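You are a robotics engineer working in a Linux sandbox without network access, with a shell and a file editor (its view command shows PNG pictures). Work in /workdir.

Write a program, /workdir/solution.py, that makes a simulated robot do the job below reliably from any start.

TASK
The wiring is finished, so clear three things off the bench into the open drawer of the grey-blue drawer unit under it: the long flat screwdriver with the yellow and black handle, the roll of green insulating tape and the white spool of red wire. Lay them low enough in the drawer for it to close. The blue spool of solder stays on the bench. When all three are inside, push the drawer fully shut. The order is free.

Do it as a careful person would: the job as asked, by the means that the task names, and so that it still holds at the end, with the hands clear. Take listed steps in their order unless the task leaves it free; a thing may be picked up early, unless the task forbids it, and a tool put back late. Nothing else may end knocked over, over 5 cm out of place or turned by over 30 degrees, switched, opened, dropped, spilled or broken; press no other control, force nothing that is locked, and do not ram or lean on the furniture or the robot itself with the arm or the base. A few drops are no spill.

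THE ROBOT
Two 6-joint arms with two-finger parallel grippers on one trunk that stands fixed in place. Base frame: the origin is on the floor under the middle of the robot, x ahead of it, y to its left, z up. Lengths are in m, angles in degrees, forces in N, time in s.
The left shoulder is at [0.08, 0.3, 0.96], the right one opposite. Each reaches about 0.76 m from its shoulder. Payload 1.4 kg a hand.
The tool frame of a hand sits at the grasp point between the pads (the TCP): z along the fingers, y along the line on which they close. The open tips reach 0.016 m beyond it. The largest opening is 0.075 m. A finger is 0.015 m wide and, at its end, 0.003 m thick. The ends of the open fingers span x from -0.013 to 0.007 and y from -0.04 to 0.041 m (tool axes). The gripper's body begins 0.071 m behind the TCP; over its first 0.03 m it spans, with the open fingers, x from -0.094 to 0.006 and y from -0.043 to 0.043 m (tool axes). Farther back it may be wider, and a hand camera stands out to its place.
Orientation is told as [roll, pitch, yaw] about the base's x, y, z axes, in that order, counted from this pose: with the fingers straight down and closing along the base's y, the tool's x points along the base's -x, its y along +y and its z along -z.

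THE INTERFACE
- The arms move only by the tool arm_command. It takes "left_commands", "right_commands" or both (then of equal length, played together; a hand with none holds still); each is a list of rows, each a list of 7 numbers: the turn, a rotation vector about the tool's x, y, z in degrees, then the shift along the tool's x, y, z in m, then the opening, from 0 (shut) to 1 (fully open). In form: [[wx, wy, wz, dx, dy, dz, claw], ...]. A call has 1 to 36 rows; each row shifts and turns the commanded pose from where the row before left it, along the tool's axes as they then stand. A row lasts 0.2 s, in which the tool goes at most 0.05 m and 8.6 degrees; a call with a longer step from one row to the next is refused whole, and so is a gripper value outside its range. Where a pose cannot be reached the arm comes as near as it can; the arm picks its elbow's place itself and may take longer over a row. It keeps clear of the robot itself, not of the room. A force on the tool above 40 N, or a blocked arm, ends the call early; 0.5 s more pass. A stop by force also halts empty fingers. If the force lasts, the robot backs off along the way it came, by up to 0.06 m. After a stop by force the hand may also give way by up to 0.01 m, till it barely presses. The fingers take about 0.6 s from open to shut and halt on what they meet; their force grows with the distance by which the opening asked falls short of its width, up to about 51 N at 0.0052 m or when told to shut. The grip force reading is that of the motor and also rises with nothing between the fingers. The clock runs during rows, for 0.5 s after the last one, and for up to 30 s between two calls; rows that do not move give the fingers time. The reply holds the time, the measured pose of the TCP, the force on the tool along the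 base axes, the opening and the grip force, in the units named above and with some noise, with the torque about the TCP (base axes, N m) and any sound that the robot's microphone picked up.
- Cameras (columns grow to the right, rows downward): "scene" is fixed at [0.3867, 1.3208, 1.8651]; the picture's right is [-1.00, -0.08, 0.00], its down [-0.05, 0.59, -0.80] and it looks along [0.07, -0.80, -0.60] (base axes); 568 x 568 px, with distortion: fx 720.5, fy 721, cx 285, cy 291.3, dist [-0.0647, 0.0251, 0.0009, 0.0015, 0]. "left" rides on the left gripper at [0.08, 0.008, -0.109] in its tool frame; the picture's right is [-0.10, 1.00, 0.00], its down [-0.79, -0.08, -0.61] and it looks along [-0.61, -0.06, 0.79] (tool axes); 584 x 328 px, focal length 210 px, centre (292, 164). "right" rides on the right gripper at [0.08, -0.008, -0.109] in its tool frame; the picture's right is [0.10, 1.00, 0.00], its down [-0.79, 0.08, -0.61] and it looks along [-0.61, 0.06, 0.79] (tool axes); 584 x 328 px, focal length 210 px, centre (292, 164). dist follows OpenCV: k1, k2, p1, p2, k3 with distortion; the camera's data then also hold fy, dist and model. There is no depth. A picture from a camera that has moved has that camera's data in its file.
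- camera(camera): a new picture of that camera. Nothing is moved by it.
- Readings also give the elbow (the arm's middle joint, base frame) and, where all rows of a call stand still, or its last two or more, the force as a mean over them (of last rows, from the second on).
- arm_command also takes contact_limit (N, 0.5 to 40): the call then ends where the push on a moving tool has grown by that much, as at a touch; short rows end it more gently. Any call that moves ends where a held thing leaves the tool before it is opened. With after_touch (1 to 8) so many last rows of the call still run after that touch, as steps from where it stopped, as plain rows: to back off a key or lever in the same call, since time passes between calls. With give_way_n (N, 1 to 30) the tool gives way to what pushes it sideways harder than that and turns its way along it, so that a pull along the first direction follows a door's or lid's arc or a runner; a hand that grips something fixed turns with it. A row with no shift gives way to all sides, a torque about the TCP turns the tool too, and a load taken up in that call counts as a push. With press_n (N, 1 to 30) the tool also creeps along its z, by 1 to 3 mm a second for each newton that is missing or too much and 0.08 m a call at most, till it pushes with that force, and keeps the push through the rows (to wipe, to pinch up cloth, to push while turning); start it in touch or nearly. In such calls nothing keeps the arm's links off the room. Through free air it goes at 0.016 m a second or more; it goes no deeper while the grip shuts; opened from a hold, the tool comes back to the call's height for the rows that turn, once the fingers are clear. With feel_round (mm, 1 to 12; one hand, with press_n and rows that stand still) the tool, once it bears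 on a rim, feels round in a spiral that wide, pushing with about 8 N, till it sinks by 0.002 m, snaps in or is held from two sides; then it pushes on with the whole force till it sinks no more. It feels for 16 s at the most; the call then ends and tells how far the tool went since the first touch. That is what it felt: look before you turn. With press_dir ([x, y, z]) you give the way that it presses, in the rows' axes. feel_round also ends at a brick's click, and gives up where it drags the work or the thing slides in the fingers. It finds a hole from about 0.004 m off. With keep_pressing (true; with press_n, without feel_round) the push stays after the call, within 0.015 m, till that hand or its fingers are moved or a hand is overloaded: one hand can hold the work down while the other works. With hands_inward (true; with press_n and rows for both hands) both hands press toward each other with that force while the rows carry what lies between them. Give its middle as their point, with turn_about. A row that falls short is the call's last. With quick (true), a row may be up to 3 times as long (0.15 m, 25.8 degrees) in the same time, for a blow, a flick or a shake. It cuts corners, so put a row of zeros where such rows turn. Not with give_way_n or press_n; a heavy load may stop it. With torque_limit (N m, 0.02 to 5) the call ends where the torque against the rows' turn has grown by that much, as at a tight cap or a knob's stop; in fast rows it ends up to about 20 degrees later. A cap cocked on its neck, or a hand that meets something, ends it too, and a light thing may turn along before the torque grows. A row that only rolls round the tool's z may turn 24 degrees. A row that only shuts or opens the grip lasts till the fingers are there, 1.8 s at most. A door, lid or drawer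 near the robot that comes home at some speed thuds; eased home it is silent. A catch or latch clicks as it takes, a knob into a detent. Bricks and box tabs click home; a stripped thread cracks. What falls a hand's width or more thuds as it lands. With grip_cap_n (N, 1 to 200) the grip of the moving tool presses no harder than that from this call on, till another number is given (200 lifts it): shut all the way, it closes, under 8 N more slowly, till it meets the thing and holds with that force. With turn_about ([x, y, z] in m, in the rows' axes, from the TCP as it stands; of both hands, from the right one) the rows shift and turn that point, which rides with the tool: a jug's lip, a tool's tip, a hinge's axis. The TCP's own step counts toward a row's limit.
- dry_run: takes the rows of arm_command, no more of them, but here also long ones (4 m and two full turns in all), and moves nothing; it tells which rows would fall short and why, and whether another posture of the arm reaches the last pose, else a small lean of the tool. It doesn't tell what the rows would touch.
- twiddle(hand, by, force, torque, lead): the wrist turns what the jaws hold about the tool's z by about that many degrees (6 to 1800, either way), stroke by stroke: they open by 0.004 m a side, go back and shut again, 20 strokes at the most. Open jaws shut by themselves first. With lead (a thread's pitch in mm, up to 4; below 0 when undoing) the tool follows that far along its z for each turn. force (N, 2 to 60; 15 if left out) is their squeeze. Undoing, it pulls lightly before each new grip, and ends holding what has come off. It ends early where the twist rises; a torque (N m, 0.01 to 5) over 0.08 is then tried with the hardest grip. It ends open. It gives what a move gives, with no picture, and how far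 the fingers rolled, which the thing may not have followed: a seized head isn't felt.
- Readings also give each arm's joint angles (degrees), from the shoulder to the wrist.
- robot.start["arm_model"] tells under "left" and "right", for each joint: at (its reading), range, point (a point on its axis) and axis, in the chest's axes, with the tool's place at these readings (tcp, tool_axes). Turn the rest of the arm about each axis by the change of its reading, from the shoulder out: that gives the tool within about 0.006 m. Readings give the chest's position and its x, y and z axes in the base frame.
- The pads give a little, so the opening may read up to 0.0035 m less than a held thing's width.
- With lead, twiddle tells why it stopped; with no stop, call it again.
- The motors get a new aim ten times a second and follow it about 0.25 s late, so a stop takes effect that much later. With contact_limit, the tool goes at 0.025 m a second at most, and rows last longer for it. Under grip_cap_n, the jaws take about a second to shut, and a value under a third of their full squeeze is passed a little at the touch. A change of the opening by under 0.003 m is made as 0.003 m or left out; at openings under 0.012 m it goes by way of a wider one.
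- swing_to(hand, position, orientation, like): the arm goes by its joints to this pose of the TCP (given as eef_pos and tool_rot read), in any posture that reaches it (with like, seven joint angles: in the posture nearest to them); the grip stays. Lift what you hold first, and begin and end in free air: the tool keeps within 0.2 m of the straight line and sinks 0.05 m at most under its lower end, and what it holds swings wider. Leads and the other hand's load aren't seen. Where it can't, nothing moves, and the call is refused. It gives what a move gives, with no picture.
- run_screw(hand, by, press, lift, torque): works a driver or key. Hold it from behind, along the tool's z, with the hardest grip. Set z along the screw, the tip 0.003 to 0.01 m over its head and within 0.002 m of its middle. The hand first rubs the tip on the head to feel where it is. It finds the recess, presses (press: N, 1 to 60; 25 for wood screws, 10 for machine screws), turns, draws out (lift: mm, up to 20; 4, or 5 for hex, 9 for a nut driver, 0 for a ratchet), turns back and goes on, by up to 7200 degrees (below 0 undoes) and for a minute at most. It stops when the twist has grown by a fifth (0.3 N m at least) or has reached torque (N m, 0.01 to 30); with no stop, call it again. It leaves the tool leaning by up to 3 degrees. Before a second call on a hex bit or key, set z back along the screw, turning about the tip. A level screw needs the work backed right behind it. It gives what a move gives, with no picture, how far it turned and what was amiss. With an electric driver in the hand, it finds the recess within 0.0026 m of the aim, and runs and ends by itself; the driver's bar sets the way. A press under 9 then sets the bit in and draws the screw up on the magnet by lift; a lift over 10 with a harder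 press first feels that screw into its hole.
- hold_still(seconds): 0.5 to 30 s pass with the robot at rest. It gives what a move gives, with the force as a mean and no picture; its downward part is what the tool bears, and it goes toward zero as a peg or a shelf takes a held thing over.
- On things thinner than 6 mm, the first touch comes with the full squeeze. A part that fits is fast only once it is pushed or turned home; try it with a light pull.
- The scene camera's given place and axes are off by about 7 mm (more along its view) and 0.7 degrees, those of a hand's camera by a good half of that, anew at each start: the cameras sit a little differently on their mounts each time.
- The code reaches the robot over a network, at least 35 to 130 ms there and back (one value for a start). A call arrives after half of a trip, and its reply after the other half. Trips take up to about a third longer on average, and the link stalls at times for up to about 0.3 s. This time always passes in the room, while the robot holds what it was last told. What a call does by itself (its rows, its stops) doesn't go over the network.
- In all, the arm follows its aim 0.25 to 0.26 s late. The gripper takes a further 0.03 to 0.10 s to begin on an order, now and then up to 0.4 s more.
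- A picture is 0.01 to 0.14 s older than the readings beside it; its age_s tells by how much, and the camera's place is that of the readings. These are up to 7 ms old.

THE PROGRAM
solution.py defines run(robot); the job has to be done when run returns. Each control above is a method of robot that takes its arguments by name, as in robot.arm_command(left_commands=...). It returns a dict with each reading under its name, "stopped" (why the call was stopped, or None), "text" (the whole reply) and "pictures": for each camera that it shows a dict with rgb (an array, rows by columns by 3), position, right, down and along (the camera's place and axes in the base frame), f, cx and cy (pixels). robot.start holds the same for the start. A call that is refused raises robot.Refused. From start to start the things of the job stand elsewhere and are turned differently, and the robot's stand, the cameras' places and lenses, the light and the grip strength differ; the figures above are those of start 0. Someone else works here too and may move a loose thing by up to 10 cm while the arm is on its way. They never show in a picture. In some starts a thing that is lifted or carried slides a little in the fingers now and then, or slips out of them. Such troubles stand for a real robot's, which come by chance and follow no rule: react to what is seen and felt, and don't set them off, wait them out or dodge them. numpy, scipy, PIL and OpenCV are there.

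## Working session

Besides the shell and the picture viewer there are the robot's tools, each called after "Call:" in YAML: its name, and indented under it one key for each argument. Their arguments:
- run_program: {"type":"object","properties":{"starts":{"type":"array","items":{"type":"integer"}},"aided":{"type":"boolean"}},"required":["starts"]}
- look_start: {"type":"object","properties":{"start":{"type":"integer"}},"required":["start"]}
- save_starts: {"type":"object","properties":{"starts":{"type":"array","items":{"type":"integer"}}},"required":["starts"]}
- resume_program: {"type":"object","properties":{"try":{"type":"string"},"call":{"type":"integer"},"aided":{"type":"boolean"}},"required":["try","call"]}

Start 0 reads:
time_s: 0.0
left_eef_pos: [0.3979, 0.3006, 0.8854]
left_tool_rot: [0.4, -0.2, -0.3]
left_force: [-0.9, -0.7, 0.5]
left_wrist_torque: [0.02, -0.05, 0.01]
left_width: 0.0749
left_grasp_force: 0.1
left_joint angles: [0.1, 26.7, 0.0, 93.1, 60.0, 90.4, -0.2]
left_elbow: [0.1993, 0.3, 1.1961]
right_eef_pos: [0.3982, -0.3029, 0.8849]
right_tool_rot: [-0.4, -0.3, -0.1]
right_force: [0.2, -0.6, 0.2]
right_wrist_torque: [-0.03, -0.01, -0.03]
right_width: 0.0749
right_grasp_force: 0.2
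right_joint angles: [-0.3, 26.7, 0.0, 93.3, 59.7, 90.4, -0.2]
right_elbow: [0.199, -0.3011, 1.1961]
chest position: [0.0001, -0.0001, 0.96]
chest axes: [[1.0, 0.0, 0.0], [0.0, 1.0, 0.0], [0.0, 0.0, 1.0]]
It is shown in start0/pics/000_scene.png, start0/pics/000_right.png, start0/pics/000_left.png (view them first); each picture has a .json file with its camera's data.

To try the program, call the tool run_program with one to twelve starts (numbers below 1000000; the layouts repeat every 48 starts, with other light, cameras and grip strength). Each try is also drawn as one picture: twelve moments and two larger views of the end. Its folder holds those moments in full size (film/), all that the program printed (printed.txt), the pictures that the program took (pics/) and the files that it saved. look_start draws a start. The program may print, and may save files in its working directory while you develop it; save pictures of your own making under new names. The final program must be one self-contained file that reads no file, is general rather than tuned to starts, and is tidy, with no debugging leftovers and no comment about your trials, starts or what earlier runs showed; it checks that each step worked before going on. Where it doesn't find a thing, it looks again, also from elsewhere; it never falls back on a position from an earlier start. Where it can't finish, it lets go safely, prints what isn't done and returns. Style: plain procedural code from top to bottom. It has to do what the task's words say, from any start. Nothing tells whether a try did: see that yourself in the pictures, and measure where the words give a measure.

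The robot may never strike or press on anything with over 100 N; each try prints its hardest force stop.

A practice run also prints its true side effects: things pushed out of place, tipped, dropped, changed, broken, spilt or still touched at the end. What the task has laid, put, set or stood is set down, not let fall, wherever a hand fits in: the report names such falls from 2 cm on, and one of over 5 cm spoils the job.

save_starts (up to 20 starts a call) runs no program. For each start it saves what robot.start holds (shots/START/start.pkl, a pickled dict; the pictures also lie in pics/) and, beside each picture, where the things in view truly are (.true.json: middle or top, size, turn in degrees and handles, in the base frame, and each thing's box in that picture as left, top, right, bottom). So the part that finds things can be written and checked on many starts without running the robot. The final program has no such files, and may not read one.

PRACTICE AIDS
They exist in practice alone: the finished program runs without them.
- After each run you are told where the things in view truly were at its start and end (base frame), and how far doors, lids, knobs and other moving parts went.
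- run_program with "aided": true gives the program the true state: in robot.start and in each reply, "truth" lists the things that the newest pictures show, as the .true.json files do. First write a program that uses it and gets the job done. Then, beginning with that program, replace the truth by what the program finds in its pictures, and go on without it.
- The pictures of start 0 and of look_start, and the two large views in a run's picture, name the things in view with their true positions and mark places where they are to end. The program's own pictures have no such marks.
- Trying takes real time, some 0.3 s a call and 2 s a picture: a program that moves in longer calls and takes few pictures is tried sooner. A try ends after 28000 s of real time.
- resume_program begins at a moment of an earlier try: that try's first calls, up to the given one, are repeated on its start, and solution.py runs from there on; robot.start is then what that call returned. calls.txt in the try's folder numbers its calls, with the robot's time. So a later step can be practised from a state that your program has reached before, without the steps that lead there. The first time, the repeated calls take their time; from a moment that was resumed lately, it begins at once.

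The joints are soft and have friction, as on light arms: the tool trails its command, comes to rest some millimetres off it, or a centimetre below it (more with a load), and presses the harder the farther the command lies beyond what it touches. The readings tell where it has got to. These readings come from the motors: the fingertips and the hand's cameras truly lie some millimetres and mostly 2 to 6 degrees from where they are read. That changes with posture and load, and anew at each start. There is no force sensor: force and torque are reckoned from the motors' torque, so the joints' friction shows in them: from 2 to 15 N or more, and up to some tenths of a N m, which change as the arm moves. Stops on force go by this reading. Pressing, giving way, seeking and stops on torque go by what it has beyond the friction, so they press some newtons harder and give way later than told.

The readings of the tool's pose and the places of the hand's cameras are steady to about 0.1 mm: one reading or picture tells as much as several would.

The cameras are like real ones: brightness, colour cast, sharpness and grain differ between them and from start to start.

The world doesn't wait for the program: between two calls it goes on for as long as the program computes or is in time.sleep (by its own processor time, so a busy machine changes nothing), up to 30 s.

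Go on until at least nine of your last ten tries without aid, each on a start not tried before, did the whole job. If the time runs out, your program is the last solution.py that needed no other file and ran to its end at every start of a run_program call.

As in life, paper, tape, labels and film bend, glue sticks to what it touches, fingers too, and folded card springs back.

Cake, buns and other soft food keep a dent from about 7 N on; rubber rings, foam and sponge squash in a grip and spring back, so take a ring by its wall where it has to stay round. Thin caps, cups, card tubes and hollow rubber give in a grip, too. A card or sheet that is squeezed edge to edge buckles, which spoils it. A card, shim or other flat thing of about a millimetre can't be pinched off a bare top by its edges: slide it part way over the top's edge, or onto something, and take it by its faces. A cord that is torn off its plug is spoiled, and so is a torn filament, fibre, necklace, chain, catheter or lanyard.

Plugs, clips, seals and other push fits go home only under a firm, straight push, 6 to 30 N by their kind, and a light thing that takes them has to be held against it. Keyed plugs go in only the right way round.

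```bash
cd /workdir; ls -laR . | head -60; cat start0/pics/*.json; nproc; free -g
```

```text
.:
total 16
drwxr-xr-x  4 agent agent 4096 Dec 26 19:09 .
drwxr-xr-x 22 root  root  4096 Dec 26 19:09 ..
drwxr-xr-x  2 agent agent 4096 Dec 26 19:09 pics
drwxr-xr-x  3 agent agent 4096 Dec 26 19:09 start0

./pics:
total 8
drwxr-xr-x 2 agent agent 4096 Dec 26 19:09 .
drwxr-xr-x 4 agent agent 4096 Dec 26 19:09 ..

./start0:
total 12
drwxr-xr-x 3 agent agent 4096 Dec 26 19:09 .
drwxr-xr-x 4 agent agent 4096 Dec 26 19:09 ..
drwxr-xr-x 2 agent agent 4096 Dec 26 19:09 pics

./start0/pics:
total 860
drwxr-xr-x 2 agent agent   4096 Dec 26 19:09 .
drwxr-xr-x 3 agent agent   4096 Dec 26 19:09 ..
-rw-r--r-- 1 agent agent    198 Jan  1  1970 000_left.json
-rw-r--r-- 1 agent agent 254126 Jan  1  1970 000_left.png
-rw-r--r-- 1 agent agent    199 Jan  1  1970 000_right.json
-rw-r--r-- 1 agent agent 212569 Jan  1  1970 000_right.png
-rw-r--r-- 1 agent agent    274 Jan  1  1970 000_scene.json
-rw-r--r-- 1 agent agent 388584 Jan  1  1970 000_scene.png
{"position": [0.3175, 0.3082, 0.994], "right": [0.1026, 0.9946, 0.0072], "down": [0.7851, -0.0854, 0.6134], "along": [0.6108, -0.0573, -0.7897], "f": 210.1, "cx": 292.0, "cy": 164.0, "age_s": 0.055}{"position": [0.3173, -0.3107, 0.9939], "right": [-0.0967, 0.9953, -0.0068], "down": [0.7844, 0.0805, 0.615], "along": [0.6127, 0.0541, -0.7885], "f": 210.1, "cx": 292.0, "cy": 164.0, "age_s": 0.033}{"position": [0.3867, 1.3208, 1.8651], "right": [-0.9965, -0.0841, 0.0], "down": [-0.0502, 0.5941, -0.8028], "along": [0.0675, -0.8, -0.5962], "f": 720.5, "cx": 285.0, "cy": 291.3, "fy": 721.0, "dist": [-0.0647, 0.0251, 0.0009, 0.0015, 0], "model": "radial", "age_s": 0.041}2
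               total        used        free      shared  buff/cache   available
Mem:               3           0           3           0           0           3
Swap:              0           0           0
```

View /workdir/start0/pics/000_scene.png

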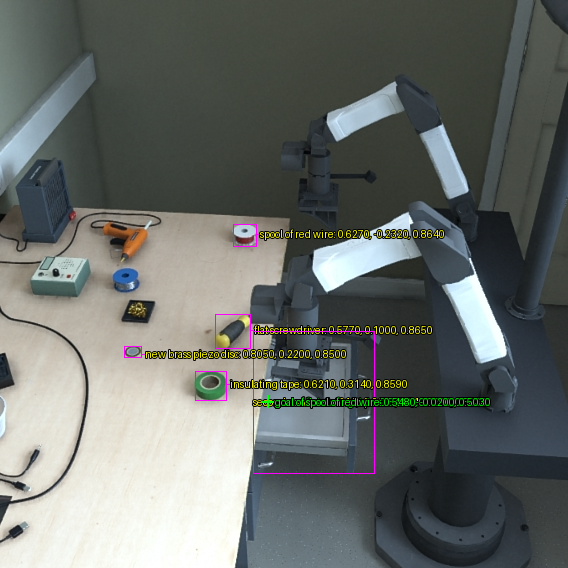

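View /workdir/start0/pics/000_right.png

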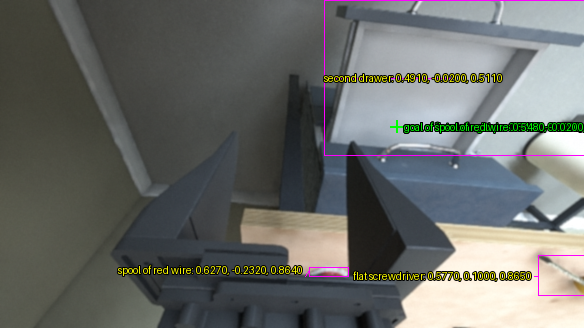

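View /workdir/start0/pics/000_left.png

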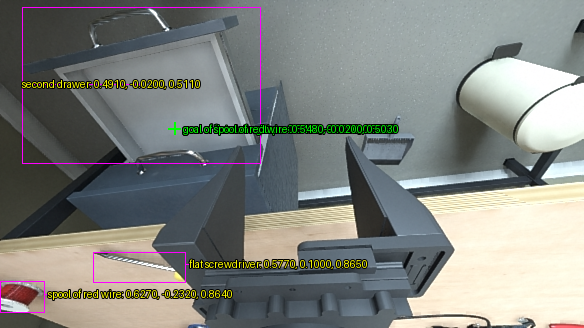

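Call:
save_starts:
  starts: [0,1,2,3,4,5,6,7,8,9,10,11,12,13,14,15,16,17,18,19]

```text
shots/0: start.pkl, pics/000_scene.true.json, pics/000_right.true.json, pics/000_left.true.json
shots/1: start.pkl, pics/000_scene.true.json, pics/000_right.true.json, pics/000_left.true.json
shots/2: start.pkl, pics/000_scene.true.json, pics/000_right.true.json, pics/000_left.true.json
shots/3: start.pkl, pics/000_scene.true.json, pics/000_right.true.json, pics/000_left.true.json
shots/4: start.pkl, pics/000_scene.true.json, pics/000_right.true.json, pics/000_left.true.json
shots/5: start.pkl, pics/000_scene.true.json, pics/000_right.true.json, pics/000_left.true.json
shots/6: start.pkl, pics/000_scene.true.json, pics/000_right.true.json, pics/000_left.true.json
shots/7: start.pkl, pics/000_scene.true.json, pics/000_right.true.json, pics/000_left.true.json
shots/8: start.pkl, pics/000_scene.true.json, pics/000_right.true.json, pics/000_left.true.json
shots/9: start.pkl, pics/000_scene.true.json, pics/000_right.true.json, pics/000_left.true.json
shots/10: start.pkl, pics/000_scene.true.json, pics/000_right.true.json, pics/000_left.true.json
shots/11: start.pkl, pics/000_scene.true.json, pics/000_right.true.json, pics/000_left.true.json
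shots/12: start.pkl, pics/000_scene.true.json, pics/000_right.true.json, pics/000_left.true.json
shots/13: start.pkl, pics/000_scene.true.json, pics/000_right.true.json, pics/000_left.true.json
shots/14: start.pkl, pics/000_scene.true.json, pics/000_right.true.json, pics/000_left.true.json
shots/15: start.pkl, pics/000_scene.true.json, pics/000_right.true.json, pics/000_left.true.json
shots/16: start.pkl, pics/000_scene.true.json, pics/000_right.true.json, pics/000_left.true.json
shots/17: start.pkl, pics/000_scene.true.json, pics/000_right.true.json, pics/000_left.true.json
shots/18: start.pkl, pics/000_scene.true.json, pics/000_right.true.json, pics/000_left.true.json
shots/19: start.pkl, pics/000_scene.true.json, pics/000_right.true.json, pics/000_left.true.json
```

Call:
look_start:
  start: 1

```text
time_s: 0.0
left_eef_pos: [0.1881, 0.6271, 0.8832]
left_tool_rot: [0.3, 0.5, 0.2]
left_force: [0.0, 1.1, -0.2]
left_wrist_torque: [0.01, 0.0, -0.02]
left_width: 0.0749
left_grasp_force: 0.0
left_joint angles: [-62.0, 24.6, 0.0, 97.0, 58.4, 90.6, -61.8]
left_elbow: [0.1209, 0.4151, 1.2]
right_eef_pos: [0.3984, -0.303, 0.8847]
right_tool_rot: [-0.5, -0.4, 0.0]
right_force: [0.5, 0.1, -0.3]
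right_wrist_torque: [0.0, -0.02, 0.04]
right_width: 0.0749
right_grasp_force: 0.1
right_joint angles: [-0.2, 26.7, 0.0, 93.3, 59.7, 90.5, -0.2]
right_elbow: [0.1991, -0.301, 1.1963]
chest position: [0.0001, -0.0001, 0.96]
chest axes: [[1.0, 0.0, 0.0], [0.0, 1.0, 0.0], [0.0, 0.0, 1.0]]
pictures: runs/002_start1/pics/000_scene.png, runs/002_start1/pics/000_right.png, runs/002_start1/pics/000_left.png
```

```bash
cd /workdir; for i in 0 1; do for c in scene left right; do echo $i $c; cat shots/$i/pics/000_$c.true.json; echo; done; done; python3 -c "
import pickle,numpy as np
d=pickle.load(open('shots/0/start.pkl','rb'))
for k,v in d.items():
    if k=='pictures':
        for c,p in v.items(): print(c,{a:(b if a!='rgb' else b.shape) for a,b in p.items()})
    else: print(k,repr(v))
"; python3 -V; pip list 2>/dev/null
```

```text
0 scene
{"time_s": 0.0, "things": [{"name": "flat screwdriver", "centre": [0.577, 0.1, 0.865], "size": [0.214, 0.034, 0.031], "yaw": -115.0, "tilt": 0, "foot_top_z": [0.85, 0.881], "handles": [[0.602, 0.155, 0.865]], "box": [215, 314, 250, 348]}, {"name": "second drawer inside", "top": [0.548, -0.02, 0.503], "size": [0.331, 0.406], "yaw": -90.0}, {"name": "insulating tape", "centre": [0.621, 0.314, 0.859], "size": [0.062, 0.062, 0.019], "yaw": 124.0, "tilt": 0, "foot_top_z": [0.85, 0.869], "box": [195, 371, 226, 400]}, {"name": "spool of red wire", "centre": [0.627, -0.232, 0.864], "size": [0.062, 0.059, 0.028], "yaw": -46.0, "tilt": 0, "foot_top_z": [0.85, 0.878], "box": [233, 224, 256, 246]}, {"name": "second drawer", "centre": [0.491, -0.02, 0.511], "handles": [[0.275, -0.02, 0.52]], "moves": "slides", "axis": [-1.0, 0.0, 0.0], "now": 0.25, "shut_open": [0.0, 0.395], "box": [253, 331, 374, 473]}, {"name": "new brass piezo disc", "centre": [0.805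, 0.22, 0.85], "size": [0.035, 0.035, 0.001], "yaw": -90.0, "tilt": 0, "foot_top_z": [0.85, 0.851], "box": [124, 346, 141, 357]}]}
0 left
{"time_s": 0.0, "things": [{"name": "flat screwdriver", "centre": [0.577, 0.1, 0.865], "size": [0.214, 0.034, 0.031], "yaw": -115.0, "tilt": 0, "foot_top_z": [0.85, 0.881], "handles": [[0.602, 0.155, 0.865]], "box": [93, 252, 185, 282]}, {"name": "second drawer inside", "top": [0.548, -0.02, 0.503], "size": [0.331, 0.406], "yaw": -90.0}, {"name": "insulating tape", "centre": [0.621, 0.314, 0.859], "size": [0.062, 0.062, 0.019], "yaw": 124.0, "tilt": 0, "foot_top_z": [0.85, 0.869]}, {"name": "spool of red wire", "centre": [0.627, -0.232, 0.864], "size": [0.062, 0.059, 0.028], "yaw": -46.0, "tilt": 0, "foot_top_z": [0.85, 0.878], "box": [0, 281, 44, 312]}, {"name": "second drawer", "centre": [0.491, -0.02, 0.511], "handles": [[0.275, -0.02, 0.52]], "moves": "slides", "axis": [-1.0, 0.0, 0.0], "now": 0.25, "shut_open": [0.0, 0.395], "box": [22, 7, 260, 163]}, {"name": "new brass piezo disc", "centre": [0.805, 0.22, 0.85], "size": [0.035, 0.035, 0.001], "yaw": -90.0, "tilt": 0, "foot_top_z": [0.85, 0.851]}]}
0 right
{"time_s": 0.0, "things": [{"name": "flat screwdriver", "centre": [0.577, 0.1, 0.865], "size": [0.214, 0.034, 0.031], "yaw": -115.0, "tilt": 0, "foot_top_z": [0.85, 0.881], "handles": [[0.602, 0.155, 0.865]], "box": [538, 255, 584, 295]}, {"name": "second drawer inside", "top": [0.548, -0.02, 0.503], "size": [0.331, 0.406], "yaw": -90.0}, {"name": "insulating tape", "centre": [0.621, 0.314, 0.859], "size": [0.062, 0.062, 0.019], "yaw": 124.0, "tilt": 0, "foot_top_z": [0.85, 0.869]}, {"name": "spool of red wire", "centre": [0.627, -0.232, 0.864], "size": [0.062, 0.059, 0.028], "yaw": -46.0, "tilt": 0, "foot_top_z": [0.85, 0.878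], "box": [309, 267, 348, 276]}, {"name": "second drawer", "centre": [0.491, -0.02, 0.511], "handles": [[0.275, -0.02, 0.52]], "moves": "slides", "axis": [-1.0, 0.0, 0.0], "now": 0.25, "shut_open": [0.0, 0.395], "box": [324, 0, 584, 155]}, {"name": "new brass piezo disc", "centre": [0.805, 0.22, 0.85], "size": [0.035, 0.035, 0.001], "yaw": -90.0, "tilt": 0, "foot_top_z": [0.85, 0.851]}]}
1 scene
{"time_s": 0.0, "things": [{"name": "flat screwdriver", "centre": [0.566, 0.452, 0.865], "size": [0.214, 0.034, 0.031], "yaw": 137.0, "tilt": 0, "foot_top_z": [0.85, 0.881], "handles": [[0.611, 0.411, 0.865]], "box": [300, 274, 357, 363]}, {"name": "second drawer inside", "top": [0.508, 0.338, 0.503], "size": [0.331, 0.406], "yaw": -45.0}, {"name": "insulating tape", "centre": [0.419, 0.578, 0.859], "size": [0.062, 0.062, 0.019], "yaw": 174.0, "tilt": 0, "foot_top_z": [0.85, 0.869], "box": [265, 232, 299, 260]}, {"name": "spool of red wire", "centre": [0.78, 0.383, 0.864], "size": [0.062, 0.059, 0.028], "yaw": -32.0, "tilt": 0, "foot_top_z": [0.85, 0.878], "box": [413, 368, 459, 414]}, {"name": "second drawer", "centre": [0.468, 0.298, 0.511], "handles": [[0.315, 0.145, 0.52]], "moves": "slides", "axis": [-0.71, -0.71, 0.0], "now": 0.25, "shut_open": [0.0, 0.395], "box": [114, 388, 302, 587]}, {"name": "new brass piezo disc", "centre": [0.52, 0.689, 0.85], "size": [0.035, 0.035, 0.001], "yaw": -45.0, "tilt": 0, "foot_top_z": [0.85, 0.851], "box": [348, 228, 366, 239]}, {"name": "small jack plug", "centre": [0.383, 0.972, 0.855], "size": [0.01, 0.01, 0.048], "yaw": -52.0, "tilt": 90, "foot_top_z": [0.85, 0.86], "box": [349, 142, 356, 154]}, {"name": "mini usb plug", "centre": [0.331, 1.02, 0.854], "size": [0.03, 0.01, 0.008], "yaw": 29.0, "tilt": 0, "foot_top_z": [0.85, 0.858], "box":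 [334, 132, 350, 137]}, {"name": "usb plug", "centre": [0.253, 1.06, 0.854], "size": [0.03, 0.016, 0.008], "yaw": 97.0, "tilt": 0, "foot_top_z": [0.85, 0.858], "box": [314, 115, 324, 124]}, {"name": "brass tip cleaner", "centre": [0.626, 0.612, 0.859], "size": [0.056, 0.044, 0.014], "yaw": -45.0, "tilt": 0, "foot_top_z": [0.852, 0.866], "box": [378, 259, 408, 280]}, {"name": "tip cleaner tray", "centre": [0.626, 0.612, 0.854], "size": [0.072, 0.06, 0.008], "yaw": -45.0, "tilt": 0, "foot_top_z": [0.85, 0.858], "box": [371, 255, 418, 290]}]}
1 left
{"time_s": 0.0, "things": [{"name": "flat screwdriver", "centre": [0.566, 0.452, 0.865], "size": [0.214, 0.034, 0.031], "yaw": 137.0, "tilt": 0, "foot_top_z": [0.85, 0.881], "handles": [[0.611, 0.411, 0.865]]}, {"name": "second drawer inside", "top": [0.508, 0.338, 0.503], "size": [0.331, 0.406], "yaw": -45.0}, {"name": "insulating tape", "centre": [0.419, 0.578, 0.859], "size": [0.062, 0.062, 0.019], "yaw": 174.0, "tilt": 0, "foot_top_z": [0.85, 0.869], "box": [265, 270, 287, 272]}, {"name": "spool of red wire", "centre": [0.78, 0.383, 0.864], "size": [0.062, 0.059, 0.028], "yaw": -32.0, "tilt": 0, "foot_top_z": [0.85, 0.878]}, {"name": "second drawer", "centre": [0.468, 0.298, 0.511], "handles": [[0.315, 0.145, 0.52]], "moves": "slides", "axis": [-0.71, -0.71, 0.0], "now": 0.25, "shut_open": [0.0, 0.395], "box": [98, 79, 251, 218]}, {"name": "new brass piezo disc", "centre": [0.52, 0.689, 0.85], "size": [0.035, 0.035, 0.001], "yaw": -45.0, "tilt": 0, "foot_top_z": [0.85, 0.851]}, {"name": "small jack plug", "centre": [0.383, 0.972, 0.855], "size": [0.01, 0.01, 0.048], "yaw": -52.0, "tilt": 90, "foot_top_z": [0.85, 0.86], "box": [569, 236, 584, 248]}, {"name": "mini usb plug", "centre": [0.331, 1.02, 0.854], "size": [0.03, 0.01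, 0.008], "yaw": 29.0, "tilt": 0, "foot_top_z": [0.85, 0.858]}, {"name": "usb plug", "centre": [0.253, 1.06, 0.854], "size": [0.03, 0.016, 0.008], "yaw": 97.0, "tilt": 0, "foot_top_z": [0.85, 0.858]}, {"name": "brass tip cleaner", "centre": [0.626, 0.612, 0.859], "size": [0.056, 0.044, 0.014], "yaw": -45.0, "tilt": 0, "foot_top_z": [0.852, 0.866]}, {"name": "tip cleaner tray", "centre": [0.626, 0.612, 0.854], "size": [0.072, 0.06, 0.008], "yaw": -45.0, "tilt": 0, "foot_top_z": [0.85, 0.858]}]}
1 right
{"time_s": 0.0, "things": [{"name": "flat screwdriver", "centre": [0.566, 0.452, 0.865], "size": [0.214, 0.034, 0.031], "yaw": 137.0, "tilt": 0, "foot_top_z": [0.85, 0.881], "handles": [[0.611, 0.411, 0.865]]}, {"name": "second drawer inside", "top": [0.508, 0.338, 0.503], "size": [0.331, 0.406], "yaw": -45.0}, {"name": "insulating tape", "centre": [0.419, 0.578, 0.859], "size": [0.062, 0.062, 0.019], "yaw": 174.0, "tilt": 0, "foot_top_z": [0.85, 0.869]}, {"name": "spool of red wire", "centre": [0.78, 0.383, 0.864], "size": [0.062, 0.059, 0.028], "yaw": -32.0, "tilt": 0, "foot_top_z": [0.85, 0.878]}, {"name": "second drawer", "centre": [0.468, 0.298, 0.511], "handles": [[0.315, 0.145, 0.52]], "moves": "slides", "axis": [-0.71, -0.71, 0.0], "now": 0.25, "shut_open": [0.0, 0.395], "box": [411, 0, 584, 185]}, {"name": "new brass piezo disc", "centre": [0.52, 0.689, 0.85], "size": [0.035, 0.035, 0.001], "yaw": -45.0, "tilt": 0, "foot_top_z": [0.85, 0.851]}, {"name": "small jack plug", "centre": [0.383, 0.972, 0.855], "size": [0.01, 0.01, 0.048], "yaw": -52.0, "tilt": 90, "foot_top_z": [0.85, 0.86]}, {"name": "mini usb plug", "centre": [0.331, 1.02, 0.854], "size": [0.03, 0.01, 0.008], "yaw": 29.0, "tilt": 0, "foot_top_z": [0.85, 0.858]}, {"name": "usb plug", "centre": [0.253, 1.06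, 0.854], "size": [0.03, 0.016, 0.008], "yaw": 97.0, "tilt": 0, "foot_top_z": [0.85, 0.858]}, {"name": "brass tip cleaner", "centre": [0.626, 0.612, 0.859], "size": [0.056, 0.044, 0.014], "yaw": -45.0, "tilt": 0, "foot_top_z": [0.852, 0.866]}, {"name": "tip cleaner tray", "centre": [0.626, 0.612, 0.854], "size": [0.072, 0.06, 0.008], "yaw": -45.0, "tilt": 0, "foot_top_z": [0.85, 0.858]}]}
stopped None
text 'time_s: 0.0\nleft_eef_pos: [0.3979, 0.3006, 0.8854]\nleft_tool_rot: [0.4, -0.2, -0.3]\nleft_force: [-0.9, -0.7, 0.5]\nleft_wrist_torque: [0.02, -0.05, 0.01]\nleft_width: 0.0749\nleft_grasp_force: 0.1\nleft_joint angles: [0.1, 26.7, 0.0, 93.1, 60.0, 90.4, -0.2]\nleft_elbow: [0.1993, 0.3, 1.1961]\nright_eef_pos: [0.3982, -0.3029, 0.8849]\nright_tool_rot: [-0.4, -0.3, -0.1]\nright_force: [0.2, -0.6, 0.2]\nright_wrist_torque: [-0.03, -0.01, -0.03]\nright_width: 0.0749\nright_grasp_force: 0.2\nright_joint angles: [-0.3, 26.7, 0.0, 93.3, 59.7, 90.4, -0.2]\nright_elbow: [0.199, -0.3011, 1.1961]\nchest position: [0.0001, -0.0001, 0.96]\nchest axes: [[1.0, 0.0, 0.0], [0.0, 1.0, 0.0], [0.0, 0.0, 1.0]]'
time_s 0.0
left_eef_pos [0.3979, 0.3006, 0.8854]
left_tool_rot [0.4, -0.2, -0.3]
left_force [-0.9, -0.7, 0.5]
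left_wrist_torque [0.02, -0.05, 0.01]
left_width 0.0749
left_grasp_force 0.1
left_joint angles [0.1, 26.7, 0.0, 93.1, 60.0, 90.4, -0.2]
left_elbow [0.1993, 0.3, 1.1961]
right_eef_pos [0.3982, -0.3029, 0.8849]
right_tool_rot [-0.4, -0.3, -0.1]
right_force [0.2, -0.6, 0.2]
right_wrist_torque [-0.03, -0.01, -0.03]
right_width 0.0749
right_grasp_force 0.2
right_joint angles [-0.3, 26.7, 0.0, 93.3, 59.7, 90.4, -0.2]
right_elbow [0.199, -0.3011, 1.1961]
chest position [0.0001, -0.0001, 0.96]
chest axes [[1.0, 0.0, 0.0], [0.0, 1.0, 0.0], [0.0, 0.0, 1.0]]
scene {'position': array([0.3867, 1.3208, 1.8651]), 'right': array([-0.9965, -0.0841,  0.    ]), 'down': array([-0.0502,  0.5941, -0.8028]), 'along': array([ 0.0675, -0.8   , -0.5962]), 'f': 720.5, 'cx': 285.0, 'cy': 291.3, 'fy': 721.0, 'dist': array([-0.0647,  0.0251,  0.0009,  0.0015,  0.    ]), 'model': 'radial', 'age_s': 0.041, 'rgb': (568, 568, 3)}
right {'position': array([ 0.3173, -0.3107,  0.9939]), 'right': array([-0.0967,  0.9953, -0.0068]), 'down': array([0.7844, 0.0805, 0.615 ]), 'along': array([ 0.6127,  0.0541, -0.7885]), 'f': 210.1, 'cx': 292.0, 'cy': 164.0, 'age_s': 0.033, 'rgb': (328, 584, 3)}
left {'position': array([0.3175, 0.3082, 0.994 ]), 'right': array([0.1026, 0.9946, 0.0072]), 'down': array([ 0.7851, -0.0854,  0.6134]), 'along': array([ 0.6108, -0.0573, -0.7897]), 'f': 210.1, 'cx': 292.0, 'cy': 164.0, 'age_s': 0.055, 'rgb': (328, 584, 3)}
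arm_model {'left': {'at': [0.08, 26.74, 0.0, 93.12, 59.95, 90.37, -0.24], 'range': [[-148.0, 173.0], [-88.0, 118.0], [0.0, 0.0], [2.0, 175.0], [-88.0, 88.0], [2.0, 178.0], [-118.0, 118.0]], 'point': [[0.06, 0.3, -0.0409], [0.08, 0.2999, 0.0], [0.08, 0.2999, 0.0], [0.1988, 0.2998, 0.2358], [0.4411, 0.2994, 0.1658], [0.4809, 0.2994, 0.092], [0.4415, 0.2997, 0.0565]], 'axis': [[0.0, 0.0, -1.0], [0.0015, 1.0, 0.0], [0.0, 0.0, 0.0], [0.0015, 1.0, 0.0], [0.0015, 1.0, 0.0], [1.0, -0.0015, 0.0033], [-0.0033, -0.0065, 1.0]], 'slides': [False, False, False, False, False, False, False], 'tcp': [0.3979, 0.3008, -0.0746], 'tool_axes': [[-1.0, 0.0057, -0.0033], [0.0057, 1.0, 0.0065], [0.0033, 0.0065, -1.0]]}, 'right': {'at': [-0.28, 26.73, 0.0, 93.25, 59.71, 90.39, -0.21], 'range': [[-148.0, 173.0], [-88.0, 118.0], [0.0, 0.0], [2.0, 175.0], [-88.0, 88.0], [2.0, 178.0], [-118.0, 118.0]], 'point': [[0.06, -0.3, -0.0409], [0.08, -0.3001, 0.0], [0.08, -0.3001, 0.0], [0.1987, -0.3007, 0.2358], [0.4409, -0.3018, 0.1653], [0.4808, -0.3021, 0.0915], [0.4415, -0.3021, 0.056]], 'axis': [[0.0, 0.0, 1.0], [0.0049, 1.0, 0.0], [0.0, 0.0, 0.0], [0.0049, 1.0, 0.0], [0.0049, 1.0, 0.0], [-1.0, 0.0049, -0.0052], [0.0052, -0.0068, -1.0]], 'slides': [False, False, False, False, False, False, False], 'tcp': [0.3982, -0.3029, -0.0752], 'tool_axes': [[-1.0, 0.0013, -0.0052], [0.0013, 1.0, -0.0068], [0.0052, -0.0068, -1.0]]}}
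Python 3.13.15
```

Call:
save_starts:
  starts: [20,21,22,23,24,25,26,27,28,29,30,31]

```text
shots/20: start.pkl, pics/000_scene.true.json, pics/000_right.true.json, pics/000_left.true.json
shots/21: start.pkl, pics/000_scene.true.json, pics/000_right.true.json, pics/000_left.true.json
shots/22: start.pkl, pics/000_scene.true.json, pics/000_right.true.json, pics/000_left.true.json
shots/23: start.pkl, pics/000_scene.true.json, pics/000_right.true.json, pics/000_left.true.json
shots/24: start.pkl, pics/000_scene.true.json, pics/000_right.true.json, pics/000_left.true.json
shots/25: start.pkl, pics/000_scene.true.json, pics/000_right.true.json, pics/000_left.true.json
shots/26: start.pkl, pics/000_scene.true.json, pics/000_right.true.json, pics/000_left.true.json
shots/27: start.pkl, pics/000_scene.true.json, pics/000_right.true.json, pics/000_left.true.json
shots/28: start.pkl, pics/000_scene.true.json, pics/000_right.true.json, pics/000_left.true.json
shots/29: start.pkl, pics/000_scene.true.json, pics/000_right.true.json, pics/000_left.true.json
shots/30: start.pkl, pics/000_scene.true.json, pics/000_right.true.json, pics/000_left.true.json
shots/31: start.pkl, pics/000_scene.true.json, pics/000_right.true.json, pics/000_left.true.json
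```

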